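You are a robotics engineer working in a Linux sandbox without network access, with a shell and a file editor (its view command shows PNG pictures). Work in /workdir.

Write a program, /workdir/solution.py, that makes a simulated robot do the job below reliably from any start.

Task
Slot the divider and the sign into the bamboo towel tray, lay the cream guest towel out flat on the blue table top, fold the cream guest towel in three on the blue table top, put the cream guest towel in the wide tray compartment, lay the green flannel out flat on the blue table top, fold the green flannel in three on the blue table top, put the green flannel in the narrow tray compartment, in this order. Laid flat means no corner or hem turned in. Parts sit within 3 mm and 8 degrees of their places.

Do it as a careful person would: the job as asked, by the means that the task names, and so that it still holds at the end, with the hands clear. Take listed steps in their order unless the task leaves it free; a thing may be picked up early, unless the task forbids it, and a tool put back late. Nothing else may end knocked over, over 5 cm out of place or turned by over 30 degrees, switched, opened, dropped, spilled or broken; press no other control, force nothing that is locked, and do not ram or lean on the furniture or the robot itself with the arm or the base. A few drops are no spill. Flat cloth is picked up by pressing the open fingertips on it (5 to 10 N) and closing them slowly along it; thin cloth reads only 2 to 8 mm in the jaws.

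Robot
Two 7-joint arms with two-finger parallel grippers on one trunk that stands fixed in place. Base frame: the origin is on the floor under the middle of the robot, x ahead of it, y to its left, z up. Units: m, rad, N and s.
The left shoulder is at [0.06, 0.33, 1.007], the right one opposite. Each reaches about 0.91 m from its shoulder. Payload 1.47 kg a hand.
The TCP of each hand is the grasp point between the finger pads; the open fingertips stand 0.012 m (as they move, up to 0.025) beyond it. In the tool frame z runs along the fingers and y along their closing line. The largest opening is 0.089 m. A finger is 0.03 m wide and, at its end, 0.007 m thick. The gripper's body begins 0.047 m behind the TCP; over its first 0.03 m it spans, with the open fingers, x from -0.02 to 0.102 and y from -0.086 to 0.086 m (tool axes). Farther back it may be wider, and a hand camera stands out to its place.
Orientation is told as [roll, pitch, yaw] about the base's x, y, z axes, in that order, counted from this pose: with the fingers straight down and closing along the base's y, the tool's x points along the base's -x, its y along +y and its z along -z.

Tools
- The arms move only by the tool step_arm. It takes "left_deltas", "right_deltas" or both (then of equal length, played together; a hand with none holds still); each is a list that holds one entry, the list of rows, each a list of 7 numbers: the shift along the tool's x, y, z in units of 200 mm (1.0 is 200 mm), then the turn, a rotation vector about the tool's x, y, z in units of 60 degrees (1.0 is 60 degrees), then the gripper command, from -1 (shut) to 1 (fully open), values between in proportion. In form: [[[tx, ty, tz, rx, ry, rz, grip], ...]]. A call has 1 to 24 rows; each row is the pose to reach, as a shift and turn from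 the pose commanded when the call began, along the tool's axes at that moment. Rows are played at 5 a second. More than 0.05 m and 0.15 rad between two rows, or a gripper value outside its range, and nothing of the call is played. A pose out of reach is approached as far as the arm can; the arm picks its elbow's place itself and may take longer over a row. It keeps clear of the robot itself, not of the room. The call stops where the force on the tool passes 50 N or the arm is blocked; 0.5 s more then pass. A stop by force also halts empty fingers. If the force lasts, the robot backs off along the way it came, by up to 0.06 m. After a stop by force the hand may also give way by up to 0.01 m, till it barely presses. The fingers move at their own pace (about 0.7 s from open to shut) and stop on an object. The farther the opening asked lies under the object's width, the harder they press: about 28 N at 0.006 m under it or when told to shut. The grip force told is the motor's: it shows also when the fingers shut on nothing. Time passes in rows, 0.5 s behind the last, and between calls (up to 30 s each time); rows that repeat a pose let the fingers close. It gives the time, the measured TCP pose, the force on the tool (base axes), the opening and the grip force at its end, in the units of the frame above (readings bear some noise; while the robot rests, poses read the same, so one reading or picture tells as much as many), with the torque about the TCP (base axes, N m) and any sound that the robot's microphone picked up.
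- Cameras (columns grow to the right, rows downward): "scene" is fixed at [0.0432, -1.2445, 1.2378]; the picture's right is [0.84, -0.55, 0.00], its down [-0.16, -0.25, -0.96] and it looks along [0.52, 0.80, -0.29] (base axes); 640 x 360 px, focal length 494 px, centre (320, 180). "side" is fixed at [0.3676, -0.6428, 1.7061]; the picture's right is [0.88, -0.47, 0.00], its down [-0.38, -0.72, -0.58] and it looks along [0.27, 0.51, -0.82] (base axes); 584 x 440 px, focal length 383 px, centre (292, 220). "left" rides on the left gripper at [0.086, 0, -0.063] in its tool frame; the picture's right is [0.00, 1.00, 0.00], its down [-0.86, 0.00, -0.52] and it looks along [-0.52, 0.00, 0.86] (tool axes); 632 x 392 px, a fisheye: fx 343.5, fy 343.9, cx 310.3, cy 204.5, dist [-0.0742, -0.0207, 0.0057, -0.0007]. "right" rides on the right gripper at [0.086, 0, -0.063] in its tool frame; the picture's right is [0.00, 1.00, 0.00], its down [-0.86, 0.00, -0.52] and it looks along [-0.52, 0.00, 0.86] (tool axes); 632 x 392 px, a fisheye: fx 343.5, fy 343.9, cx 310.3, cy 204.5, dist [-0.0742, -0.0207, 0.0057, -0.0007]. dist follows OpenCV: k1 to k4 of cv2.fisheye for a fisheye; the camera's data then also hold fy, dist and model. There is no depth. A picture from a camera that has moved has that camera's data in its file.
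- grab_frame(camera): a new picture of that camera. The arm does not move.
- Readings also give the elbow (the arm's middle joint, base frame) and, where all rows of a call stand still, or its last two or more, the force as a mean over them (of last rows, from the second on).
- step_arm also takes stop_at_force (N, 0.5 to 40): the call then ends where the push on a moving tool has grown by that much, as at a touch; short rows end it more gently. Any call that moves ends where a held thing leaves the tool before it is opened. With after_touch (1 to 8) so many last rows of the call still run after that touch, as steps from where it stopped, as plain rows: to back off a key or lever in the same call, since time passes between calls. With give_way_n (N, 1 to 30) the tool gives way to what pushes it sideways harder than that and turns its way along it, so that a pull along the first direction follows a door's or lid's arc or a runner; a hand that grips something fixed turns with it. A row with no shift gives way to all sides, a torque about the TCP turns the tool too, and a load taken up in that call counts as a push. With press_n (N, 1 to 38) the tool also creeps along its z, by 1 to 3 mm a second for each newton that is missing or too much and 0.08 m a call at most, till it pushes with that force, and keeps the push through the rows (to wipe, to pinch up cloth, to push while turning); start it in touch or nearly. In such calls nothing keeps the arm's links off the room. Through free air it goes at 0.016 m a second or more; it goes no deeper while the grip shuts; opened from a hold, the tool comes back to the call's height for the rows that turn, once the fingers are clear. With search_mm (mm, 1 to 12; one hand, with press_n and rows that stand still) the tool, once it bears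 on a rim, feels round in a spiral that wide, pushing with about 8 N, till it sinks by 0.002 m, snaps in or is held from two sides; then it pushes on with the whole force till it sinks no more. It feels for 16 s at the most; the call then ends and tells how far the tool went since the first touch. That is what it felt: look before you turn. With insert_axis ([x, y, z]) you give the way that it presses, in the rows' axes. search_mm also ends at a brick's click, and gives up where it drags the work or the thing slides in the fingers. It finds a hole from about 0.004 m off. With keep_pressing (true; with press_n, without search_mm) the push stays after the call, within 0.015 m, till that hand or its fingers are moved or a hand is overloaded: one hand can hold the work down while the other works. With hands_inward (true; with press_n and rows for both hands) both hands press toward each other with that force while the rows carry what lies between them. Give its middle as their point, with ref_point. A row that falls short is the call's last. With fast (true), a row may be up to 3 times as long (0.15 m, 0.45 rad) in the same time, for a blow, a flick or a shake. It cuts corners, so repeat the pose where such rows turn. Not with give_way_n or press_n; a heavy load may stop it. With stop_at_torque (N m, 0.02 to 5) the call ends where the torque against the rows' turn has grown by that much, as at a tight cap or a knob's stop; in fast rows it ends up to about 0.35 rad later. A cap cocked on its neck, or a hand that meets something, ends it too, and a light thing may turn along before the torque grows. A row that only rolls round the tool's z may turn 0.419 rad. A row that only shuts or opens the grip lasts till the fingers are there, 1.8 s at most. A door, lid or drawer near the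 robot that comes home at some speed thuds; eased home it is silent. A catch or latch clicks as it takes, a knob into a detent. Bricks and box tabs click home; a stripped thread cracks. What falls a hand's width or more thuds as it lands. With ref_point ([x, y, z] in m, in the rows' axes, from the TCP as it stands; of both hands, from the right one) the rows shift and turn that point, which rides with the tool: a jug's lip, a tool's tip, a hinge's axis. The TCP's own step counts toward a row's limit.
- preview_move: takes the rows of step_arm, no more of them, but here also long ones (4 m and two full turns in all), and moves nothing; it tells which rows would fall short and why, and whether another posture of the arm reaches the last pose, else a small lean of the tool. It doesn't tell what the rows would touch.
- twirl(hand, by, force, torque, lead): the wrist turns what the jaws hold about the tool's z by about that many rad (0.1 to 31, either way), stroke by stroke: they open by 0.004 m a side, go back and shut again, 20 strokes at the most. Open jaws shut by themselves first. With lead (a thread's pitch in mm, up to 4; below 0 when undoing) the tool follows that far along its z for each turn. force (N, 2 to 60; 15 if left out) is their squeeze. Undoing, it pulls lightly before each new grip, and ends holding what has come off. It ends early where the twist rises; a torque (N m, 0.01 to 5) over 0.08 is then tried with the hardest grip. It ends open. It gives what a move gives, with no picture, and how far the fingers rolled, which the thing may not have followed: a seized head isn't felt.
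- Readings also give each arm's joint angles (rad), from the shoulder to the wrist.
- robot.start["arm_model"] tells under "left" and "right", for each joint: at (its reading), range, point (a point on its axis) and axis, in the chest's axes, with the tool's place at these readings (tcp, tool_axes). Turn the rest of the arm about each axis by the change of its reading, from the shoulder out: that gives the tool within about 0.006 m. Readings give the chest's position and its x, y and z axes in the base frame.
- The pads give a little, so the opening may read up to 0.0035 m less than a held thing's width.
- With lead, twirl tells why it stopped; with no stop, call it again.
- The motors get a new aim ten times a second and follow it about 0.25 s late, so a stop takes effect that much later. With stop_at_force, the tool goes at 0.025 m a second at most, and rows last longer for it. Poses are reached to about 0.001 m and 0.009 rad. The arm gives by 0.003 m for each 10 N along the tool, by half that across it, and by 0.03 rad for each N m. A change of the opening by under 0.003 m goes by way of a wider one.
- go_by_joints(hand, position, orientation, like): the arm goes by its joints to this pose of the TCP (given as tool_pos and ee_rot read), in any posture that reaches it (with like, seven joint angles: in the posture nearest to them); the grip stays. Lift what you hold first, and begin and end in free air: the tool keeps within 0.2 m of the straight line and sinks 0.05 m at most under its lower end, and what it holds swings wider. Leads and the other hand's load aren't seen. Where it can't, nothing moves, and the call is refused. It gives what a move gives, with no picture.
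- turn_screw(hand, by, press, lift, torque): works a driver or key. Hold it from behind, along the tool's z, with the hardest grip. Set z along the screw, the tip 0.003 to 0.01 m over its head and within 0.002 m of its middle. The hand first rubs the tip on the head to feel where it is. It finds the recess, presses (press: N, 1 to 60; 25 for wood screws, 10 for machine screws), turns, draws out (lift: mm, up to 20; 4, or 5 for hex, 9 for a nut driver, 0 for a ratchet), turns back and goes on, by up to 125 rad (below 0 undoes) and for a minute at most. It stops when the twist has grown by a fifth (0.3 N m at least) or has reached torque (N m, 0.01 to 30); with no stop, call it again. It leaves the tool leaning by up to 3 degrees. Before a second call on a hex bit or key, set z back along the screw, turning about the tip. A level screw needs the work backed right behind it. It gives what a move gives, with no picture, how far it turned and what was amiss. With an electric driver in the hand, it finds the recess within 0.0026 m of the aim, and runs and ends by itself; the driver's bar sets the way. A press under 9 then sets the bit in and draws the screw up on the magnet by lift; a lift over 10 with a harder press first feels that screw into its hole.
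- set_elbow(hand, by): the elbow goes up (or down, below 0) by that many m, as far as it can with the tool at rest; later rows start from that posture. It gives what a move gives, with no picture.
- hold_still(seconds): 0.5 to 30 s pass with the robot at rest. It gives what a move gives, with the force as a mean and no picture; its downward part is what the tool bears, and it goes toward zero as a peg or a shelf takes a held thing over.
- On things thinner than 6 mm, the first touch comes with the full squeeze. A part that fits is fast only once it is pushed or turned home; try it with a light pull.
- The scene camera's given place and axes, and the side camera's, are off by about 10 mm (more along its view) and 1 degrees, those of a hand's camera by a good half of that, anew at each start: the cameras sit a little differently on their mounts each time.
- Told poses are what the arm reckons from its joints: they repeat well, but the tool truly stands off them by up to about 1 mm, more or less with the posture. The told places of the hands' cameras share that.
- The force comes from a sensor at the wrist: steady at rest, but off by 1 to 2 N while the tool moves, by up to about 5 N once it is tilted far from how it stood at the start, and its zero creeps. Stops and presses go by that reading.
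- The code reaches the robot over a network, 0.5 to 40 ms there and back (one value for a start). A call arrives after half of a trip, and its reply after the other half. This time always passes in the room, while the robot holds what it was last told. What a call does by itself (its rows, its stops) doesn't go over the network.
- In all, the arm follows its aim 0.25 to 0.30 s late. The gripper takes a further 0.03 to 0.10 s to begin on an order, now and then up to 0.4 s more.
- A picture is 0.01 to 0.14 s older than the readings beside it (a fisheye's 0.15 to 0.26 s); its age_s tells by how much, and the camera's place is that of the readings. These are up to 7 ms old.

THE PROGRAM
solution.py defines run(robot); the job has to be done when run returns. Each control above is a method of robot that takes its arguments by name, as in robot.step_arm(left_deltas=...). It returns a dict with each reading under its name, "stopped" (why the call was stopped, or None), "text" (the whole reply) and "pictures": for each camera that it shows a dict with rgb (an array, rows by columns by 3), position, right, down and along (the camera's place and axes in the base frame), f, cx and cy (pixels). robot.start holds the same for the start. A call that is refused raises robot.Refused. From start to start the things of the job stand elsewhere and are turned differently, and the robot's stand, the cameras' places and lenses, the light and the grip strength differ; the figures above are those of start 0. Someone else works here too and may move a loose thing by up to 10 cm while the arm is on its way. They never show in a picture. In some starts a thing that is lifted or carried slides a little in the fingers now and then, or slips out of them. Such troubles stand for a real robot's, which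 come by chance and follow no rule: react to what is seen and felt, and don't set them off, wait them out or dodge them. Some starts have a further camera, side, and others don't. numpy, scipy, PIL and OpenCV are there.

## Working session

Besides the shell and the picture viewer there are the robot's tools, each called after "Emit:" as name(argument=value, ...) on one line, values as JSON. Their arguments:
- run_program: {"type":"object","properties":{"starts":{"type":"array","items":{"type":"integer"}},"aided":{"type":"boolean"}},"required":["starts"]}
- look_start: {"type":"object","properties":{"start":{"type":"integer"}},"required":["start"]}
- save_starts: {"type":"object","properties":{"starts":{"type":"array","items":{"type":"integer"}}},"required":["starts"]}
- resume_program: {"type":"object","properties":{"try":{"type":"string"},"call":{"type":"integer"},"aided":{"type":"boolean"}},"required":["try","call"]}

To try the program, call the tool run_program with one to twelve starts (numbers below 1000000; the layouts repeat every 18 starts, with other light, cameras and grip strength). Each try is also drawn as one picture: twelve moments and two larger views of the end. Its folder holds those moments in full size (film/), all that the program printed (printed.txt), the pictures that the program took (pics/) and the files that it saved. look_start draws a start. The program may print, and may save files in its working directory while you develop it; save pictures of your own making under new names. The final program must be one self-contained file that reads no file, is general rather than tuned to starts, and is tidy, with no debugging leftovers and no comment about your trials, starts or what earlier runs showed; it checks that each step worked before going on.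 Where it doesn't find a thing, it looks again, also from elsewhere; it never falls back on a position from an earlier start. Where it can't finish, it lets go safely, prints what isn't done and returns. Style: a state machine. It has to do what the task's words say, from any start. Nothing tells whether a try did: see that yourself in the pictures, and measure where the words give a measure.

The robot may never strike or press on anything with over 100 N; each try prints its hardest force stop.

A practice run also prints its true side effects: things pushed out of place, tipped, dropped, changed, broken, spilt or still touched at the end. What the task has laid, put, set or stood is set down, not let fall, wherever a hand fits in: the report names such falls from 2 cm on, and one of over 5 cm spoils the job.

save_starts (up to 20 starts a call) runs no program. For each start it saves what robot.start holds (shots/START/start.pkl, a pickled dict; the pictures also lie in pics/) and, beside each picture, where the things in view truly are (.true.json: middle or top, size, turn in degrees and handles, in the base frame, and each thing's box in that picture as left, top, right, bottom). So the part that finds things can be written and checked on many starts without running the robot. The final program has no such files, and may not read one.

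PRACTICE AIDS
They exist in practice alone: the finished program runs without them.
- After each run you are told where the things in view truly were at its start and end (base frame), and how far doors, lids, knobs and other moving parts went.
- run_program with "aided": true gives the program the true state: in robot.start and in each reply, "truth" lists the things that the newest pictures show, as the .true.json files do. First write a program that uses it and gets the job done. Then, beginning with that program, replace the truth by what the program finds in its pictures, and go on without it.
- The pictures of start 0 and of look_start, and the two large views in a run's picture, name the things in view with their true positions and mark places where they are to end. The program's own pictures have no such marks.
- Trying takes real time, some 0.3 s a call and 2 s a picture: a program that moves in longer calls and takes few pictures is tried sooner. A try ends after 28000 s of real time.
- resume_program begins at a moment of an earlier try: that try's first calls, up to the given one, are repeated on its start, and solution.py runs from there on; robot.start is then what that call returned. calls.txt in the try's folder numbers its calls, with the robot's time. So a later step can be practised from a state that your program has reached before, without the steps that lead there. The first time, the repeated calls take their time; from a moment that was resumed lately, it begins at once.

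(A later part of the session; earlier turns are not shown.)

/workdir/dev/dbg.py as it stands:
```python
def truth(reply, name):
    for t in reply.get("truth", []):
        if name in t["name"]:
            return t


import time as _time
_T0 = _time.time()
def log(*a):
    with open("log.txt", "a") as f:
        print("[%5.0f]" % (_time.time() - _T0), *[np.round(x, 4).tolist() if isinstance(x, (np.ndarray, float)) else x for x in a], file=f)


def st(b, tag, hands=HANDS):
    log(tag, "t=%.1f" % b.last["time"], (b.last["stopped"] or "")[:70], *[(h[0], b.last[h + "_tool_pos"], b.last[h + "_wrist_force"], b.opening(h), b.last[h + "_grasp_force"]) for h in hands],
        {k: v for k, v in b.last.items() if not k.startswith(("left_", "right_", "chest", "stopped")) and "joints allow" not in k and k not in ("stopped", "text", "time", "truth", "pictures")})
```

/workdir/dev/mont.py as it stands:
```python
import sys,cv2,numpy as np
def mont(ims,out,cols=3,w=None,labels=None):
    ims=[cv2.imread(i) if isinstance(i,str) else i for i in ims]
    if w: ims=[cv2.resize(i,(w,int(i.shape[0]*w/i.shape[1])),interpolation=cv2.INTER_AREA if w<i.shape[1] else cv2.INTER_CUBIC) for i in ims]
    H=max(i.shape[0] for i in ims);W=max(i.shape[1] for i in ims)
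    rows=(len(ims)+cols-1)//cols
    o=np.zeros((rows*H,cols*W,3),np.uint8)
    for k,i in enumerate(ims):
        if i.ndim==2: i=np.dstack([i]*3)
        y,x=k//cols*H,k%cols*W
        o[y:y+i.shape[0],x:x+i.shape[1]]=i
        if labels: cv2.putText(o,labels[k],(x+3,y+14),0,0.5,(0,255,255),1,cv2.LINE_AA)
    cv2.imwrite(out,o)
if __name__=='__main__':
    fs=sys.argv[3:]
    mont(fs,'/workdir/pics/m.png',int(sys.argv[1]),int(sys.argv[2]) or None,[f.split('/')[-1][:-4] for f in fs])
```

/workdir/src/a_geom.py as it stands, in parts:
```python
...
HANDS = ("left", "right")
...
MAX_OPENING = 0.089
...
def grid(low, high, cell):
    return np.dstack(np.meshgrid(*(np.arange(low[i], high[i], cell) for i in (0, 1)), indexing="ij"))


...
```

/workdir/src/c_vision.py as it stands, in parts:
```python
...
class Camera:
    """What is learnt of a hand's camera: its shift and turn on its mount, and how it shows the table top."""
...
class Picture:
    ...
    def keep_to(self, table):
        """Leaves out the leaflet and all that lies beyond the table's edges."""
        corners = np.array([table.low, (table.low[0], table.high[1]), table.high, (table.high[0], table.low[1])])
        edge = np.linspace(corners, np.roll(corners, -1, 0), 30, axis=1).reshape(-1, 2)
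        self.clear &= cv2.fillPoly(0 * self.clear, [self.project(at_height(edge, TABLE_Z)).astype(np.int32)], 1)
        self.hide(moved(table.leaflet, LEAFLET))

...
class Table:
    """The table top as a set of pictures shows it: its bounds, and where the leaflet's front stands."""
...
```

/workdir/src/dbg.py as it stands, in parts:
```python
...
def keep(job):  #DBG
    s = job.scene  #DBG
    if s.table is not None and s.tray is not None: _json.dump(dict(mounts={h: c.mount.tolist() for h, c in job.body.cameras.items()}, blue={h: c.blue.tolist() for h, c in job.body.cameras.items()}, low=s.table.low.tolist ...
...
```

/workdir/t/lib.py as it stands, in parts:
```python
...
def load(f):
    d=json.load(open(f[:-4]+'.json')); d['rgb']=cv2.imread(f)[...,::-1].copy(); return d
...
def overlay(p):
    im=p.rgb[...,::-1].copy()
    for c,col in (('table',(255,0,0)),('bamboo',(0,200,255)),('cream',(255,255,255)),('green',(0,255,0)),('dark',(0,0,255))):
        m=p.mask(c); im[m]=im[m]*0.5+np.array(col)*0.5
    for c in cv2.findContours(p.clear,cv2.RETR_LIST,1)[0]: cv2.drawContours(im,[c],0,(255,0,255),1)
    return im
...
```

Emit:
run_program(starts=[0,1,2,3,4,6,7,8,9,11,12,13], aided=true)

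```text
start 0: the program ran to its end; ended at 121 s after 86 calls; force stops 0; side effects: none; picture: runs/010_start0/film.png
truly, at the start (base frame, m): dark divider middle [0.717, -0.055, 0.762], turned 65.0 degrees; towel sign middle [0.7, 0.081, 0.78], turned -89.0 degrees; cream guest towel middle [0.789, 0.413, 0.764], its own corners [[0.762, 0.489, 0.743], [0.729, 0.391, 0.743], [0.803, 0.268, 0.743], [0.764, 0.491, 0.793]], 22% lying open; blue table top top [0.77, -0.05, 0.74], turned -90.0 degrees; wide tray compartment top [0.665, -0.358, 0.746], turned -90.0 degrees; green flannel middle [0.569, 0.388, 0.763], its own corners [[0.605, 0.372, 0.743], [0.556, 0.286, 0.749], [0.491, 0.319, 0.748], [0.657, 0.437, 0.755]], 30% lying open; narrow tray compartment top [0.665, -0.519, 0.746], turned -90.0 degrees
truly, at the end (base frame, m): dark divider middle [0.669, -0.165, 0.762], turned 90.0 degrees; towel sign middle [0.7, 0.081, 0.78], turned -89.0 degrees; cream guest towel middle [0.789, 0.413, 0.764], its own corners [[0.762, 0.489, 0.743], [0.729, 0.391, 0.743], [0.803, 0.268, 0.743], [0.764, 0.491, 0.793]], 22% lying open; blue table top top [0.77, -0.05, 0.74], turned -90.0 degrees; wide tray compartment top [0.642, -0.359, 0.746], turned -91.0 degrees; green flannel middle [0.569, 0.388, 0.763], its own corners [[0.605, 0.372, 0.743], [0.556, 0.286, 0.749], [0.491, 0.319, 0.748], [0.657, 0.437, 0.755]], 30% lying open; narrow tray compartment top [0.639, -0.52, 0.746], turned -91.0 degrees; bamboo towel tray middle [0.655, -0.427, 0.76], turned -91.0 degrees; towel tray leaflet middle [1.002, -0.066, 0.873], turned -92.0 degrees
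Not done: the divider is not in its place in the tray, the sign is not in its place in the tray, the cream guest towel is not in its place in the tray, the green flannel is not in its place in the tray

start 1: the program ran to its end; ended at 115 s after 89 calls; force stops 0; side effects: none; picture: runs/010_start1/film.png
truly, at the start (base frame, m): dark divider middle [0.572, -0.202, 0.762], turned -54.0 degrees; towel sign middle [0.768, -0.022, 0.78], turned -113.0 degrees; cream guest towel middle [0.665, 0.152, 0.763], its own corners [[0.668, 0.233, 0.743], [0.597, 0.155, 0.743], [0.61, 0.015, 0.743], [0.667, 0.235, 0.78]], 23% lying open; blue table top top [0.67, -0.25, 0.74], turned -90.0 degrees; wide tray compartment top [0.565, -0.558, 0.746], turned -90.0 degrees; green flannel middle [0.447, 0.072, 0.761], its own corners [[0.494, 0.057, 0.744], [0.455, -0.028, 0.743], [0.385, -0.011, 0.747], [0.519, 0.12, 0.745]], 30% lying open; narrow tray compartment top [0.565, -0.719, 0.746], turned -90.0 degrees
truly, at the end (base frame, m): dark divider middle [0.562, -0.651, 0.768], turned -90.0 degrees; towel sign middle [0.735, -0.025, 0.748], turned 98.0 degrees; cream guest towel middle [0.665, 0.152, 0.763], its own corners [[0.668, 0.233, 0.743], [0.597, 0.155, 0.743], [0.61, 0.015, 0.743], [0.667, 0.235, 0.78]], 23% lying open; blue table top top [0.67, -0.25, 0.74], turned -90.0 degrees; wide tray compartment top [0.563, -0.557, 0.746], turned -90.0 degrees; green flannel middle [0.447, 0.072, 0.761], its own corners [[0.494, 0.057, 0.744], [0.455, -0.028, 0.743], [0.385, -0.011, 0.747], [0.519, 0.12, 0.745]], 30% lying open; narrow tray compartment top [0.562, -0.718, 0.746], turned -90.0 degrees; towel tray leaflet middle [0.909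, -0.25, 0.873], turned -90.0 degrees
SLOT_IN: a pose was out of reach
STAND_UP: not yet
Not done: the sign is not in its place in the tray, the cream guest towel is not in its place in the tray, the green flannel is not in its place in the tray

start 2: the program ran to its end; ended at 120 s after 91 calls; force stops 0; side effects: none; picture: runs/010_start2/film.png
truly, at the start (base frame, m): dark divider middle [0.622, -0.264, 0.762], turned -95.0 degrees; towel sign middle [0.704, -0.109, 0.78], turned -114.0 degrees; cream guest towel middle [0.738, 0.156, 0.765], its own corners [[0.75, 0.234, 0.744], [0.672, 0.166, 0.743], [0.679, 0.034, 0.743], [0.744, 0.229, 0.791]], 22% lying open; blue table top top [0.72, -0.3, 0.74], turned -90.0 degrees; wide tray compartment top [0.615, -0.608, 0.746], turned -90.0 degrees; green flannel middle [0.527, 0.107, 0.761], its own corners [[0.569, 0.084, 0.743], [0.513, 0.008, 0.748], [0.443, 0.038, 0.747], [0.613, 0.141, 0.748]], 30% lying open; narrow tray compartment top [0.615, -0.769, 0.746], turned -90.0 degrees
truly, at the end (base frame, m): dark divider middle [0.614, -0.701, 0.768], turned -90.0 degrees; towel sign middle [0.704, -0.109, 0.78], turned -114.0 degrees; cream guest towel middle [0.738, 0.156, 0.765], its own corners [[0.75, 0.234, 0.744], [0.672, 0.166, 0.743], [0.679, 0.034, 0.743], [0.744, 0.229, 0.791]], 22% lying open; blue table top top [0.72, -0.3, 0.74], turned -90.0 degrees; wide tray compartment top [0.615, -0.608, 0.746], turned -90.0 degrees; green flannel middle [0.527, 0.107, 0.761], its own corners [[0.569, 0.084, 0.743], [0.513, 0.008, 0.748], [0.443, 0.038, 0.747], [0.613, 0.141, 0.748]], 30% lying open; narrow tray compartment top [0.615, -0.769, 0.746], turned -90.0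 degrees; bamboo towel tray middle [0.629, -0.675, 0.76], turned -90.0 degrees
SLOT_IN: stopped in row 12 (right hand): the held thing left the tool; the commanded pose is now the measured one
SLOT_IN: stopped in row 13 (right hand): the held thing left the tool; the commanded pose is now the measured one
Not done: the divider is not in its place in the tray, the sign is not in its place in the tray, the cream guest towel is not in its place in the tray, the green flannel is not in its place in the tray

start 3: the program ran to its end; ended at 132 s after 120 calls; force stops 0; side effects: none; picture: runs/010_start3/film.png
truly, at the start (base frame, m): dark divider middle [0.661, 0.114, 0.762], turned -123.0 degrees; towel sign middle [0.711, 0.328, 0.78], turned -129.0 degrees; cream guest towel middle [0.676, 0.612, 0.765], its own corners [[0.664, 0.687, 0.743], [0.606, 0.601, 0.743], [0.663, 0.467, 0.743], [0.655, 0.691, 0.793]], 23% lying open; blue table top top [0.67, 0.15, 0.74], turned -90.0 degrees; wide tray compartment top [0.565, -0.158, 0.746], turned -90.0 degrees; green flannel middle [0.455, 0.505, 0.762], its own corners [[0.492, 0.482, 0.744], [0.429, 0.413, 0.745], [0.365, 0.444, 0.746], [0.548, 0.532, 0.755]], 30% lying open; narrow tray compartment top [0.565, -0.319, 0.746], turned -90.0 degrees; bamboo towel tray middle [0.579, -0.225, 0.76], turned -90.0 degrees
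truly, at the end (base frame, m): dark divider middle [0.565, -0.257, 0.768], turned -90.0 degrees; towel sign middle [0.711, 0.328, 0.78], turned -129.0 degrees; cream guest towel middle [0.676, 0.612, 0.765], its own corners [[0.664, 0.687, 0.743], [0.606, 0.601, 0.743], [0.663, 0.467, 0.743], [0.655, 0.691, 0.793]], 23% lying open; blue table top top [0.67, 0.15, 0.74], turned -90.0 degrees; wide tray compartment top [0.564, -0.162, 0.746], turned -90.0 degrees; green flannel middle [0.455, 0.505, 0.762], its own corners [[0.492, 0.482, 0.744], [0.429, 0.413, 0.745], [0.365, 0.444, 0.746], [0.548, 0.532, 0.755]], 30% lying open; narrow tray compartment top [0.565, -0.323, 0.746], turned -90.0 degrees; bamboo towel tray middle [0.579, -0.23, 0.76], turned -90.0 degrees; towel tray leaflet middle [0.914, 0.095, 0.873], turned -90.0 degrees
STAND_UP: not yet
SLOT_IN: the divider is not properly in the jaws
SLOT_IN: the divider is no longer where it was
SLOT_IN: the divider is no longer where it was
Not done: the divider is not in its place in the tray, the sign is not in its place in the tray, the cream guest towel is not in its place in the tray, the green flannel is not in its place in the tray

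start 4: the program ran to its end; ended at 118 s after 95 calls; force stops 0; side effects: none; picture: runs/010_start4/film.png
truly, at the start (base frame, m): dark divider middle [0.664, 0.041, 0.762], turned -34.0 degrees; towel sign middle [0.774, 0.266, 0.78], turned -98.0 degrees; cream guest towel middle [0.758, 0.444, 0.764], its own corners [[0.755, 0.529, 0.743], [0.694, 0.444, 0.743], [0.72, 0.303, 0.743], [0.751, 0.519, 0.801]], 23% lying open; blue table top top [0.72, 0.0, 0.74], turned -90.0 degrees; wide tray compartment top [0.615, -0.308, 0.746], turned -90.0 degrees; green flannel middle [0.528, 0.38, 0.762], its own corners [[0.571, 0.373, 0.744], [0.543, 0.286, 0.744], [0.474, 0.288, 0.747], [0.6, 0.448, 0.751]], 28% lying open; narrow tray compartment top [0.615, -0.469, 0.746], turned -90.0 degrees
truly, at the end (base frame, m): dark divider middle [0.634, -0.191, 0.762], turned -90.0 degrees; towel sign middle [0.774, 0.266, 0.78], turned -98.0 degrees; cream guest towel middle [0.758, 0.444, 0.764], its own corners [[0.755, 0.529, 0.743], [0.694, 0.444, 0.743], [0.72, 0.303, 0.743], [0.751, 0.519, 0.801]], 23% lying open; blue table top top [0.72, 0.0, 0.74], turned -90.0 degrees; wide tray compartment top [0.615, -0.292, 0.746], turned -90.0 degrees; green flannel middle [0.528, 0.38, 0.762], its own corners [[0.571, 0.373, 0.744], [0.543, 0.286, 0.744], [0.474, 0.288, 0.747], [0.6, 0.448, 0.751]], 28% lying open; narrow tray compartment top [0.615, -0.453, 0.746], turned -90.0 degrees; bamboo towel tray middle [0.629, -0.36, 0.76], turned -90.0 degrees; towel tray leaflet middle [0.948, 0.093, 0.873], turned -88.0 degrees
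SLOT_IN: stopped in row 23 (right hand): the held thing left the tool; the commanded pose is now the measured one
STAND_UP: not yet
SLOT_IN: the divider is not properly in the jaws
SLOT_IN: the divider is not properly in the jaws
SLOT_IN: the divider is not properly in the jaws
Not done: the divider is not in its place in the tray, the sign is not in its place in the tray, the cream guest towel is not in its place in the tray, the green flannel is not in its place in the tray

start 6: the program ran to its end; ended at 119 s after 91 calls; force stops 0; side effects: none; picture: runs/010_start6/film.png
truly, at the start (base frame, m): dark divider middle [0.493, -0.42, 0.762], turned -51.0 degrees; towel sign middle [0.571, -0.18, 0.78], turned -72.0 degrees; cream guest towel middle [0.571, 0.1, 0.763], its own corners [[0.569, 0.171, 0.743], [0.505, 0.091, 0.743], [0.546, -0.045, 0.743], [0.555, 0.177, 0.788]], 23% lying open; blue table top top [0.57, -0.35, 0.74], turned -90.0 degrees; wide tray compartment top [0.465, -0.658, 0.746], turned -90.0 degrees; green flannel middle [0.384, -0.011, 0.761], its own corners [[0.426, -0.021, 0.744], [0.391, -0.108, 0.744], [0.322, -0.093, 0.747], [0.463, 0.048, 0.752]], 29% lying open; narrow tray compartment top [0.465, -0.819, 0.746], turned -90.0 degrees; bamboo towel tray middle [0.479, -0.725, 0.76], turned -90.0 degrees
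truly, at the end (base frame, m): dark divider middle [0.461, -0.739, 0.768], turned -91.0 degrees; towel sign middle [0.571, -0.18, 0.78], turned -72.0 degrees; cream guest towel middle [0.571, 0.1, 0.763], its own corners [[0.569, 0.171, 0.743], [0.505, 0.091, 0.743], [0.546, -0.045, 0.743], [0.555, 0.177, 0.788]], 23% lying open; blue table top top [0.57, -0.35, 0.74], turned -90.0 degrees; wide tray compartment top [0.462, -0.646, 0.746], turned -91.0 degrees; green flannel middle [0.384, -0.011, 0.761], its own corners [[0.426, -0.021, 0.744], [0.391, -0.108, 0.744], [0.322, -0.093, 0.747], [0.463, 0.048, 0.752]], 29% lying open; narrow tray compartment top [0.46, -0.807, 0.746], turned -91.0 degrees; bamboo towel tray middle [0.475, -0.713, 0.76], turned -91.0 degrees
SLOT_IN: the divider is not properly in the jaws
SLOT_IN: the divider is not properly in the jaws
SLOT_IN: the divider is not properly in the jaws
Not done: the divider is not in its place in the tray, the sign is not in its place in the tray, the cream guest towel is not in its place in the tray, the green flannel is not in its place in the tray

start 7: the program ran to its end; ended at 123 s after 98 calls; force stops 0; side effects: none; picture: runs/010_start7/film.png
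truly, at the start (base frame, m): dark divider middle [0.531, -0.156, 0.762], turned 56.0 degrees; towel sign middle [0.55, 0.047, 0.78], turned -78.0 degrees; cream guest towel middle [0.591, 0.301, 0.764], its own corners [[0.583, 0.375, 0.743], [0.522, 0.29, 0.743], [0.571, 0.156, 0.743], [0.57, 0.379, 0.794]], 23% lying open; blue table top top [0.57, -0.15, 0.74], turned -90.0 degrees; wide tray compartment top [0.465, -0.458, 0.746], turned -90.0 degrees; green flannel middle [0.364, 0.265, 0.761], its own corners [[0.408, 0.265, 0.744], [0.39, 0.174, 0.743], [0.323, 0.17, 0.747], [0.426, 0.34, 0.751]], 29% lying open; narrow tray compartment top [0.465, -0.619, 0.746], turned -90.0 degrees
truly, at the end (base frame, m): dark divider middle [0.46, -0.527, 0.768], turned 89.0 degrees; towel sign middle [0.55, 0.047, 0.78], turned -78.0 degrees; cream guest towel middle [0.591, 0.301, 0.764], its own corners [[0.583, 0.375, 0.743], [0.522, 0.29, 0.743], [0.571, 0.156, 0.743], [0.57, 0.379, 0.794]], 23% lying open; blue table top top [0.57, -0.15, 0.74], turned -90.0 degrees; wide tray compartment top [0.462, -0.434, 0.746], turned -91.0 degrees; green flannel middle [0.364, 0.265, 0.761], its own corners [[0.408, 0.265, 0.744], [0.39, 0.174, 0.743], [0.323, 0.17, 0.747], [0.426, 0.34, 0.751]], 29% lying open; narrow tray compartment top [0.459, -0.595, 0.746], turned -91.0 degrees; bamboo towel tray middle [0.475, -0.502, 0.76], turned -91.0 degrees
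SLOT_IN: the divider is not properly in the jaws
SLOT_IN: the divider is not properly in the jaws
STAND_UP: not yet
SLOT_IN: the divider is not properly in the jaws
Not done: the divider is not in its place in the tray, the sign is not in its place in the tray, the cream guest towel is not in its place in the tray, the green flannel is not in its place in the tray

start 8: the program ran to its end; ended at 115 s after 90 calls; force stops 0; side effects: none; picture: runs/010_start8/film.png
truly, at the start (base frame, m): dark divider middle [0.734, -0.227, 0.762], turned 144.0 degrees; towel sign middle [0.8, 0.011, 0.78], turned -72.0 degrees; cream guest towel middle [0.755, 0.245, 0.763], its own corners [[0.761, 0.328, 0.743], [0.688, 0.252, 0.743], [0.706, 0.107, 0.743], [0.764, 0.324, 0.788]], 23% lying open; blue table top top [0.72, -0.2, 0.74], turned -90.0 degrees; wide tray compartment top [0.615, -0.508, 0.746], turned -90.0 degrees; green flannel middle [0.526, 0.2, 0.762], its own corners [[0.565, 0.203, 0.743], [0.561, 0.104, 0.75], [0.495, 0.1, 0.748], [0.568, 0.295, 0.751]], 32% lying open; narrow tray compartment top [0.615, -0.669, 0.746], turned -90.0 degrees; bamboo towel tray middle [0.629, -0.575, 0.76], turned -90.0 degrees
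truly, at the end (base frame, m): dark divider middle [0.612, -0.578, 0.768], turned 90.0 degrees; towel sign middle [0.8, 0.011, 0.78], turned -72.0 degrees; cream guest towel middle [0.755, 0.245, 0.763], its own corners [[0.761, 0.328, 0.743], [0.688, 0.252, 0.743], [0.706, 0.107, 0.743], [0.764, 0.324, 0.788]], 23% lying open; blue table top top [0.72, -0.2, 0.74], turned -90.0 degrees; wide tray compartment top [0.612, -0.485, 0.746], turned -90.0 degrees; green flannel middle [0.526, 0.2, 0.762], its own corners [[0.565, 0.203, 0.743], [0.561, 0.104, 0.75], [0.495, 0.1, 0.748], [0.568, 0.295, 0.751]], 32% lying open; narrow tray compartment top [0.612, -0.646, 0.746], turned -90.0 degrees; bamboo towel tray middle [0.626, -0.552, 0.76], turned -90.0 degrees; towel tray leaflet middle [0.956, -0.303, 0.873], turned -88.0 degrees
SLOT_IN: the divider is not properly in the jaws
SLOT_IN: the divider is not properly in the jaws
SLOT_IN: the divider is not properly in the jaws
Not done: the divider is not in its place in the tray, the sign is not in its place in the tray, the cream guest towel is not in its place in the tray, the green flannel is not in its place in the tray

start 9: the program ran to its end; ended at 115 s after 85 calls; force stops 0; side effects: none; picture: runs/010_start9/film.png
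truly, at the start (base frame, m): dark divider middle [0.6, -0.108, 0.762], turned -104.0 degrees; towel sign middle [0.647, 0.072, 0.78], turned -100.0 degrees; cream guest towel middle [0.77, 0.352, 0.763], its own corners [[0.769, 0.432, 0.743], [0.7, 0.353, 0.743], [0.719, 0.216, 0.743], [0.77, 0.436, 0.786]], 23% lying open; blue table top top [0.72, -0.1, 0.74], turned -90.0 degrees; wide tray compartment top [0.615, -0.408, 0.746], turned -90.0 degrees; green flannel middle [0.53, 0.282, 0.763], its own corners [[0.569, 0.263, 0.747], [0.509, 0.189, 0.745], [0.453, 0.213, 0.746], [0.622, 0.321, 0.754]], 29% lying open; narrow tray compartment top [0.615, -0.569, 0.746], turned -90.0 degrees; bamboo towel tray middle [0.629, -0.475, 0.76], turned -90.0 degrees
truly, at the end (base frame, m): dark divider middle [0.612, -0.5, 0.768], turned -90.0 degrees; towel sign middle [0.647, 0.072, 0.78], turned -100.0 degrees; cream guest towel middle [0.77, 0.352, 0.763], its own corners [[0.769, 0.432, 0.743], [0.7, 0.353, 0.743], [0.719, 0.216, 0.743], [0.77, 0.436, 0.786]], 23% lying open; blue table top top [0.72, -0.1, 0.74], turned -90.0 degrees; wide tray compartment top [0.613, -0.407, 0.746], turned -90.0 degrees; green flannel middle [0.53, 0.282, 0.763], its own corners [[0.569, 0.263, 0.747], [0.509, 0.189, 0.745], [0.453, 0.213, 0.746], [0.622, 0.321, 0.754]], 29% lying open; narrow tray compartment top [0.613, -0.568, 0.746], turned -90.0 degrees; bamboo towel tray middle [0.627, -0.475, 0.76], turned -90.0 degrees; towel tray leaflet middle [0.959, -0.1, 0.873], turned -90.0 degrees
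Not done: the divider is not in its place in the tray, the sign is not in its place in the tray, the cream guest towel is not in its place in the tray, the green flannel is not in its place in the tray

start 11: the program ran to its end; ended at 113 s after 98 calls; force stops 0; side effects: none; picture: runs/010_start11/film.png
truly, at the start (base frame, m): dark divider middle [0.552, -0.02, 0.762], turned 20.0 degrees; towel sign middle [0.574, 0.202, 0.78], turned -59.0 degrees; cream guest towel middle [0.615, 0.402, 0.763], its own corners [[0.618, 0.483, 0.743], [0.547, 0.405, 0.743], [0.56, 0.265, 0.743], [0.617, 0.485, 0.78]], 23% lying open; blue table top top [0.62, 0.0, 0.74], turned -90.0 degrees; wide tray compartment top [0.515, -0.308, 0.746], turned -90.0 degrees; green flannel middle [0.407, 0.434, 0.763], its own corners [[0.451, 0.443, 0.746], [0.446, 0.347, 0.746], [0.384, 0.33, 0.746], [0.453, 0.518, 0.752]], 30% lying open; narrow tray compartment top [0.515, -0.469, 0.746], turned -90.0 degrees; bamboo towel tray middle [0.529, -0.375, 0.76], turned -90.0 degrees
truly, at the end (base frame, m): dark divider middle [0.509, -0.401, 0.768], turned -90.0 degrees; towel sign middle [0.574, 0.202, 0.78], turned -59.0 degrees; cream guest towel middle [0.615, 0.402, 0.763], its own corners [[0.618, 0.483, 0.743], [0.547, 0.405, 0.743], [0.56, 0.265, 0.743], [0.617, 0.485, 0.78]], 23% lying open; blue table top top [0.62, 0.0, 0.74], turned -90.0 degrees; wide tray compartment top [0.51, -0.308, 0.746], turned -90.0 degrees; green flannel middle [0.407, 0.434, 0.763], its own corners [[0.451, 0.443, 0.746], [0.446, 0.347, 0.746], [0.384, 0.33, 0.746], [0.453, 0.518, 0.752]], 30% lying open; narrow tray compartment top [0.509, -0.469, 0.746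], turned -90.0 degrees; bamboo towel tray middle [0.524, -0.375, 0.76], turned -90.0 degrees
STAND_UP: not yet
STAND_UP: not yet
STAND_UP: not yet
STAND_UP: not yet
STAND_UP: not yet
STAND_UP: not yet
Not done: the divider is not in its place in the tray, the sign is not in its place in the tray, the cream guest towel is not in its place in the tray, the green flannel is not in its place in the tray

start 12: the program ran to its end; ended at 114 s after 86 calls; force stops 0; side effects: none; picture: runs/010_start12/film.png
truly, at the start (base frame, m): dark divider middle [0.613, -0.244, 0.762], turned -145.0 degrees; towel sign middle [0.69, 0.005, 0.78], turned -105.0 degrees; cream guest towel middle [0.665, 0.202, 0.763], its own corners [[0.668, 0.283, 0.743], [0.597, 0.205, 0.743], [0.61, 0.065, 0.743], [0.667, 0.285, 0.78]], 23% lying open; blue table top top [0.67, -0.2, 0.74], turned -90.0 degrees; wide tray compartment top [0.565, -0.508, 0.746], turned -90.0 degrees; green flannel middle [0.487, 0.152, 0.763], its own corners [[0.524, 0.133, 0.745], [0.467, 0.056, 0.748], [0.415, 0.081, 0.747], [0.577, 0.188, 0.757]], 28% lying open; narrow tray compartment top [0.565, -0.669, 0.746], turned -90.0 degrees
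truly, at the end (base frame, m): dark divider middle [0.563, -0.588, 0.768], turned -90.0 degrees; towel sign middle [0.69, 0.005, 0.78], turned -105.0 degrees; cream guest towel middle [0.665, 0.202, 0.763], its own corners [[0.668, 0.283, 0.743], [0.597, 0.205, 0.743], [0.61, 0.065, 0.743], [0.667, 0.285, 0.78]], 23% lying open; blue table top top [0.67, -0.2, 0.74], turned -90.0 degrees; wide tray compartment top [0.563, -0.495, 0.746], turned -90.0 degrees; green flannel middle [0.487, 0.152, 0.763], its own corners [[0.524, 0.133, 0.745], [0.467, 0.056, 0.748], [0.415, 0.081, 0.747], [0.577, 0.188, 0.757]], 28% lying open; narrow tray compartment top [0.563, -0.656, 0.746], turned -90.0 degrees; bamboo towel tray middle [0.577, -0.563, 0.76], turned -90.0 degrees
SLOT_IN: the divider is no longer where it was
SLOT_IN: the divider is not properly in the jaws
SLOT_IN: the divider is no longer where it was
Not done: the divider is not in its place in the tray, the sign is not in its place in the tray, the cream guest towel is not in its place in the tray, the green flannel is not in its place in the tray

start 13: the program ran to its end; ended at 113 s after 101 calls; force stops 0; side effects: none; picture: runs/010_start13/film.png
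truly, at the start (base frame, m): dark divider middle [0.659, -0.044, 0.762], turned -152.0 degrees; towel sign middle [0.699, 0.207, 0.78], turned -65.0 degrees; cream guest towel middle [0.734, 0.464, 0.762], its own corners [[0.739, 0.556, 0.75], [0.667, 0.474, 0.743], [0.679, 0.326, 0.743], [0.739, 0.546, 0.79]], 24% lying open; blue table top top [0.72, 0.0, 0.74], turned -90.0 degrees; wide tray compartment top [0.615, -0.308, 0.746], turned -90.0 degrees; green flannel middle [0.511, 0.313, 0.762], its own corners [[0.547, 0.307, 0.743], [0.51, 0.22, 0.746], [0.457, 0.223, 0.747], [0.586, 0.388, 0.745]], 26% lying open; narrow tray compartment top [0.615, -0.469, 0.746], turned -90.0 degrees; bamboo towel tray middle [0.629, -0.375, 0.76], turned -90.0 degrees
truly, at the end (base frame, m): dark divider middle [0.609, -0.402, 0.768], turned -90.0 degrees; towel sign middle [0.699, 0.207, 0.78], turned -65.0 degrees; cream guest towel middle [0.734, 0.464, 0.762], its own corners [[0.739, 0.556, 0.75], [0.667, 0.474, 0.743], [0.679, 0.326, 0.743], [0.739, 0.546, 0.79]], 24% lying open; blue table top top [0.72, 0.0, 0.74], turned -90.0 degrees; wide tray compartment top [0.61, -0.308, 0.746], turned -90.0 degrees; green flannel middle [0.511, 0.313, 0.762], its own corners [[0.547, 0.307, 0.743], [0.51, 0.22, 0.746], [0.457, 0.223, 0.747], [0.586, 0.388, 0.745]], 26% lying open; narrow tray compartment top [0.609, -0.469, 0.746], turned -90.0 degrees; bamboo towel tray middle [0.623, -0.375, 0.76], turned -90.0 degrees
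SLOT_IN: the divider is no longer where it was
STAND_UP: not yet
SLOT_IN: the divider is no longer where it was
STAND_UP: not yet
BRING: the divider is no longer where it was
Not done: the divider is not in its place in the tray, the sign is not in its place in the tray, the cream guest towel is not in its place in the tray, the green flannel is not in its place in the tray
```

```bash
cd /workdir; cut -c1-330 runs/010_start11/log.txt | head -50; echo; for s in 0 1 2 3 4 6 7 8 9 12 13; do echo == $s; grep -E "seat off|\] part " runs/010_start$s/log.txt | cut -c1-160 | head -6; done
```

```text
[    0] STATE SURVEY divider t=0.0
[   45] mounts 2829 [[[-0.475, 4.9196, 8.9342], [5.2489, -6.1201, -6.5906]], [[-4.9244, 0.3691, 8.2092], [5.0487, 10.7006, 10.2263]]]
[   47] table [0.26, -0.75] [0.98, 0.745] leaflet [0.115, 0.0625] -0.14 1.7447
[   47] tray [0.5146, -0.3762] -0.0004 4587 0.9303
[   48] STATE INSPECT_PART divider t=21.1
[   62] part divider [0.5522, -0.0201] 2202 0.6703 [0.5522, -0.0205, 0.7626] [-0.0273, -0.0095, 0.9996] 1.9217
[   62] truth {'name': 'dark divider', 'centre': [0.552, -0.02, 0.762], 'size': [0.014, 0.319, 0.044], 'yaw': 20.0, 'tilt': 0, 'foot_top_z': [0.74, 0.784]}
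[   62] seat off 0.5501
[   62] STATE SLOT_IN divider t=28.0
[   67] hover right 610 1.0 [-0.0015, 0.0015, -0.0001] -0.0017 -1.2199 [0.0, 0.0]
[   73] closed t=35.5  ['r', [0.5505, -0.0189, 0.7838], [-0.3, 0.1, 0.3], 0.0139] 
[   85] tray [0.5144, -0.377] -0.005 354 0.9944
[   85] line [-0.0, -0.0013, -0.0013] [0.0004, -0.0001, -0.0024] off [0.0003, -0.0015, -0.0007] [-0.0016, -0.0021, 0.0062] 1.0 track [-0.0, 0.0009, -0.001] [-0.002, 0.002, -0.004]
[   91] dipped 0.0080 t=46.4  ['r', [0.5155, -0.4013, 0.8237], [0.0, 0.1, -1.1], 0.0139] 
[   94] straight t=48.5  ['r', [0.5112, -0.4005, 0.8163], [0.9, 0.3, -1.0], 0.0139] 
[   98] home -0.0030 t=51.1  ['r', [0.5108, -0.4012, 0.7896], [-0.2, -0.3, 3.0], 0.0139] 
[  101] STATE INSPECT_PART divider t=53.2
[  111] tray [0.51, -0.376] -0.0065 2964 0.8889
[  112] part divider [0.577, 0.2254] 66 0.5455 [0.5765, 0.2014, 0.7613] [-0.0432, -0.9284, -0.369] -1.6477
[  112] truth {'name': 'dark divider', 'centre': [0.509, -0.401, 0.768], 'size': [0.014, 0.319, 0.044], 'yaw': -90.0, 'tilt': 0, 'foot_top_z': [0.746, 0.79]}
[  112] seat off 0.6867
[  112] STATE STAND_UP divider t=57.3
[  112] SETBACK not yet
[  112] STATE RECOVER divider t=57.3
[  115] STATE INSPECT_PART divider t=59.9
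[  128] part divider [0.5025, -0.435] 241 1.0 [0.571, 0.2024, 1.0088] [0.5829, 0.7565, 0.2967] 2.5488
[  128] truth {'name': 'dark divider', 'centre': [0.509, -0.401, 0.768], 'size': [0.014, 0.319, 0.044], 'yaw': -90.0, 'tilt': 0, 'foot_top_z': [0.746, 0.79]}
[  128] seat off 0.7481
[  128] STATE STAND_UP divider t=65.5
[  128] SETBACK not yet
[  128] STATE RECOVER divider t=65.5
[  133] STATE INSPECT_PART divider t=68.8
[  146] tray [0.5101, -0.376] -0.008 3046 0.9134
[  147] part divider [0.5825, 0.2125] 59 0.5085 [0.4648, -0.2188, 0.9326] [-0.6455, -0.7051, 0.2934] 2.4765
[  147] truth {'name': 'dark divider', 'centre': [0.509, -0.401, 0.768], 'size': [0.014, 0.319, 0.044], 'yaw': -90.0, 'tilt': 0, 'foot_top_z': [0.746, 0.79]}
[  147] seat off 0.3049
[  147] STATE STAND_UP divider t=73.9
[  147] SETBACK not yet
[  147] STATE RECOVER divider t=73.9
[  151] STATE INSPECT_PART divider t=76.7
[  163] part divider [0.57, -0.4375] 238 0.7773 [0.553, -0.0467, 0.9159] [0.6941, 0.669, 0.2658] -0.7338
[  163] truth {'name': 'dark divider', 'centre': [0.509, -0.401, 0.768], 'size': [0.014, 0.319, 0.044], 'yaw': -90.0, 'tilt': 0, 'foot_top_z': [0.746, 0.79]}
[  163] seat off 0.502
[  163] STATE STAND_UP divider t=82.2
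[  163] SETBACK not yet
[  163] STATE RECOVER divider t=82.2
[  166] STATE INSPECT_PART divider t=84.9
[  177] tray [0.5101, -0.376] -0.0069 3090 0.7651
[  177] part divider [0.5789, 0.233] 50 0.72 [0.6032, 0.2567, 0.8844] [0.1417, -0.9638, 0.2257] 0.9398
[  177] truth {'name': 'dark divider', 'centre': [0.509, -0.401, 0.768], 'size': [0.014, 0.319, 0.044], 'yaw': -90.0, 'tilt': 0, 'foot_top_z': [0.746, 0.79]}

== 0
[   61] part divider [0.7183, -0.0559] 2504 0.6559 [0.7181, -0.0553, 0.7633] [0.0013, 0.0072, 1.0] -0.4328
[   61] seat off 0.4683
[  151] part divider [0.67, -0.1625] 2201 0.9239 [0.6699, -0.1636, 0.7613] [0.0014, -0.0097, 1.0] 0.0042
[  151] seat off 0.2886
== 1
[   58] part divider [0.5702, -0.2027] 1634 0.7216 [0.5705, -0.2016, 0.7617] [0.0189, -0.0352, 0.9992] 0.6242
[   58] seat off 0.5434
[  115] part divider [0.5625, -0.65] 1884 0.6481 [0.5594, -0.6432, 0.7694] [-0.0007, -0.392, 0.92] 0.0006
[  115] seat off 0.0079
[  126] part sign [0.7685, -0.023] 727 0.5679 [0.7673, -0.021, 0.777] [-0.014, -0.0665, 0.9977] 2.7537
[  126] seat off 0.5528
== 2
[   66] part divider [0.6201, -0.2645] 2684 0.7458 [0.6214, -0.2632, 0.7611] [-0.0024, -0.0017, 1.0] -0.0953
[   66] seat off 0.4558
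[  123] part divider [0.6176, -0.3273] 2347 0.6633 [0.6197, -0.326, 0.7619] [0.0113, -0.0253, 0.9996] -0.0116
[  123] seat off 0.3796
[  167] part divider [0.6175, -0.4225] 2188 0.9161 [0.6195, -0.4199, 0.7628] [-0.0037, -0.0141, 0.9999] -0.0062
[  167] seat off 0.2849
== 3
[   52] part divider [0.6607, 0.1148] 1800 0.7481 [0.6618, 0.1136, 0.7698] [-0.0035, 0.0174, 0.9998] -0.5715
[   52] seat off 0.467
[  121] part divider [0.7231, 0.3881] 9 0.0 [0.7231, 0.3881, 0.77] [0.0, 0.0, 1.0] 0.0
[  133] part divider [0.5151, -0.2868] 45 1.0 [0.5505, -0.2411, 0.7717] [0.5565, 0.0275, 0.8304] -0.9643
[  133] seat off 0.1569
[  147] part divider [0.5625, -0.255] 1867 0.6442 [0.5639, -0.2616, 0.7771] [-0.0065, 0.4342, 0.9008] -0.0065
== 4
[   52] part divider [0.6646, 0.0394] 1808 0.7683 [0.6641, 0.0413, 0.766] [-0.0075, 0.0031, 1.0] 0.9769
[   52] seat off 0.574
[   99] part divider [0.6351, -0.1981] 2017 0.6505 [0.632, -0.2079, 0.7628] [0.0038, 0.8441, 0.5361] 3.134
[   99] seat off 0.1959
[  111] part divider [0.6325, -0.2] 2021 0.737 [0.6347, -0.2032, 0.7633] [0.0068, 0.0137, 0.9999] -0.0021
[  111] seat off 0.2011
== 6
[   45] part divider [0.4939, -0.4211] 1627 0.5809 [0.4945, -0.4209, 0.7614] [0.029, -0.0189, 0.9994] 0.6897
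[   45] seat off 0.4341
[  110] part divider [0.4625, -0.75] 1859 0.6128 [0.4603, -0.7426, 0.7641] [-0.0021, -0.3496, 0.9369] -0.0006
[  110] seat off 0.011
[  141] part divider [0.46, -0.745] 1852 0.5887 [0.4614, -0.7376, 0.7605] [0.001, -0.3462, 0.9382] -0.0064
[  141] seat off 0.0136
== 7
[   61] part divider [0.5331, -0.1541] 1819 0.7 [0.5303, -0.1568, 0.7606] [0.0126, 0.0108, -0.9999] -0.5971
[   61] seat off 0.4945
[  122] part divider [0.4575, -0.5475] 1937 0.5704 [0.4548, -0.5404, 0.7656] [-0.0498, -0.4899, 0.8704] -0.0328
[  122] seat off 0.0181
[  159] part divider [0.4576, -0.5431] 1931 0.6196 [0.4593, -0.5318, 0.765] [0.035, -0.5212, 0.8527] 0.005
[  159] seat off 0.0197
== 8
[   60] part divider [0.7344, -0.2289] 1753 0.7133 [0.7339, -0.2271, 0.7613] [0.0128, -0.01, 0.9999] 0.9445
[   60] seat off 0.5078
[  115] part divider [0.61, -0.5975] 1931 0.5362 [0.6109, -0.5905, 0.7646] [0.0438, -0.424, 0.9046] 0.0171
[  115] seat off 0.0179
[  157] part divider [0.61, -0.595] 1919 0.5091 [0.6135, -0.5853, 0.7676] [0.0379, -0.4509, 0.8918] 0.0149
[  157] seat off 0.0161
== 9
[   55] part divider [0.6001, -0.1094] 2536 0.7482 [0.6002, -0.1096, 0.7624] [-0.0054, 0.007, 1.0] -0.2409
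[   55] seat off 0.4306
[  156] part divider [0.6175, -0.2125] 2205 0.9167 [0.6201, -0.2132, 0.7599] [-0.0041, -0.0051, 1.0] -0.0003
[  156] seat off 0.2895
[  216] part divider [0.6075, -0.5025] 1978 0.5936 [0.6114, -0.4904, 0.7672] [0.0263, -0.4701, 0.8822] 0.0132
[  216] seat off 0.0162
== 12
[   52] part divider [0.6144, -0.2447] 1891 0.845 [0.6137, -0.2452, 0.7654] [0.0012, 0.0016, 1.0] -0.9577
[   52] seat off 0.4995
[  106] part divider [0.5625, -0.6] 1920 0.5855 [0.5539, -0.6059, 0.8097] [-0.0018, 0.4373, -0.8993] -0.003
[  106] seat off 0.0438
[  139] part divider [0.565, -0.5925] 1912 0.6423 [0.5615, -0.5829, 0.7606] [0.0026, -0.4318, 0.902] -0.0029
[  139] seat off 0.0159
== 13
[   59] part divider [0.6597, -0.044] 1978 0.894 [0.6604, -0.0443, 0.7668] [-0.0084, -0.003, 1.0] -1.0777
[   59] seat off 0.5144
[  107] part divider [0.7, 0.255] 31 0.9355 [0.6615, 0.0383, 0.9268] [-0.0615, -0.1174, 0.9912] 1.2725
[  107] seat off 0.6207
[  127] part divider [0.605, -0.4375] 279 1.0 [0.645, 0.3073, 1.0527] [-0.3101, 0.8849, 0.3476] 0.2943
[  127] seat off 0.8138
```

```bash
cd /workdir && cat >> t/lib.py <<'E'
class Run:
    def __init__(s,name):
        s.dir='/workdir/runs/'+name; k=s.k=json.load(open(s.dir+'/keep.json')); s.cams={h:Camera() for h in HANDS}
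        for h in HANDS: s.cams[h].mount=np.array(k['mounts'][h]); s.cams[h].blue=np.array(k['blue'][h])
        t=s.table=Table.__new__(Table); t.low,t.high,t.leaflet=(np.array(k[n]) for n in ('low','high','leaflet')); t.middle=(t.low+t.high)/2; t.cells=grid(t.low,t.high,t.CELL)
        s.tray=np.array(k['tray']); s.files=[f for f in sorted(glob.glob(s.dir+'/pics/*.png')) if ('left' in f or 'right' in f) and '/000_' not in f]
    def pic(s,i):
        sh=s.k['shots']; p=pic(s.files[i],s.cams,sh[i][1] if i<len(sh) else MAX_OPENING); p.keep_to(s.table); return p
    def pics(s,i,n=4): return [s.pic(j) for j in range(i,i+n)]
    def truth(s,i):
        T={}
        f=s.files[i][:-4]+'.true.json'
        return {t['name']:t for t in json.load(open(f))['things']} if os.path.exists(f) else None
def sheet(ims,cols,name='/workdir/pics/m.png',w=None):
    if w: ims=[cv2.resize(i,(w,int(i.shape[0]*w/i.shape[1])),interpolation=cv2.INTER_AREA) for i in ims]
    H=max(i.shape[0] for i in ims); W=max(i.shape[1] for i in ims); ims=[np.pad(i,((0,H-i.shape[0]),(0,W-i.shape[1]),(0,0))) for i in ims]
    ims+= [0*ims[0]]*(-len(ims)%cols); cv2.imwrite(name,np.vstack([np.hstack(ims[i:i+cols]) for i in range(0,len(ims),cols)]))
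E
ls runs/010_start11/pics | head -30; cat > t/a1.py <<'E'
exec(open('/workdir/t/lib.py').read())
ims=[]
for n in ('010_start11','010_start7'):
    r=Run(n); print(len(r.files),len(r.k['shots']),r.k['shots'][16:24])
    for p in r.pics(18,4)[::1][:4]: ims+=[p.rgb[...,::-1],overlay(p)]
sheet(ims,4,w=480)
E
python3 t/a1.py
```

```text
000_left.json
000_left.png
000_right.json
000_right.png
000_scene.json
000_scene.png
000_side.json
000_side.png
005_left.json
005_left.png
006_right.json
006_right.png
009_left.json
009_left.png
010_right.json
010_right.png
012_left.json
012_left.png
013_right.json
013_right.png
015_left.json
015_left.png
016_right.json
016_right.png
019_left.json
019_left.png
020_right.json
020_right.png
022_left.json
022_left.png
46 46 [['right', 0.0499], ['right', 0.0139], ['left', 0.0887], ['right', 0.0887], ['left', 0.0887], ['right', 0.0887], ['left', 0.0887], ['right', 0.0887]]
39 39 [['right', 0.0502], ['right', 0.0139], ['right', 0.0139], ['right', 0.0139], ['left', 0.0888], ['right', 0.0888], ['left', 0.0888], ['right', 0.0888]]
```

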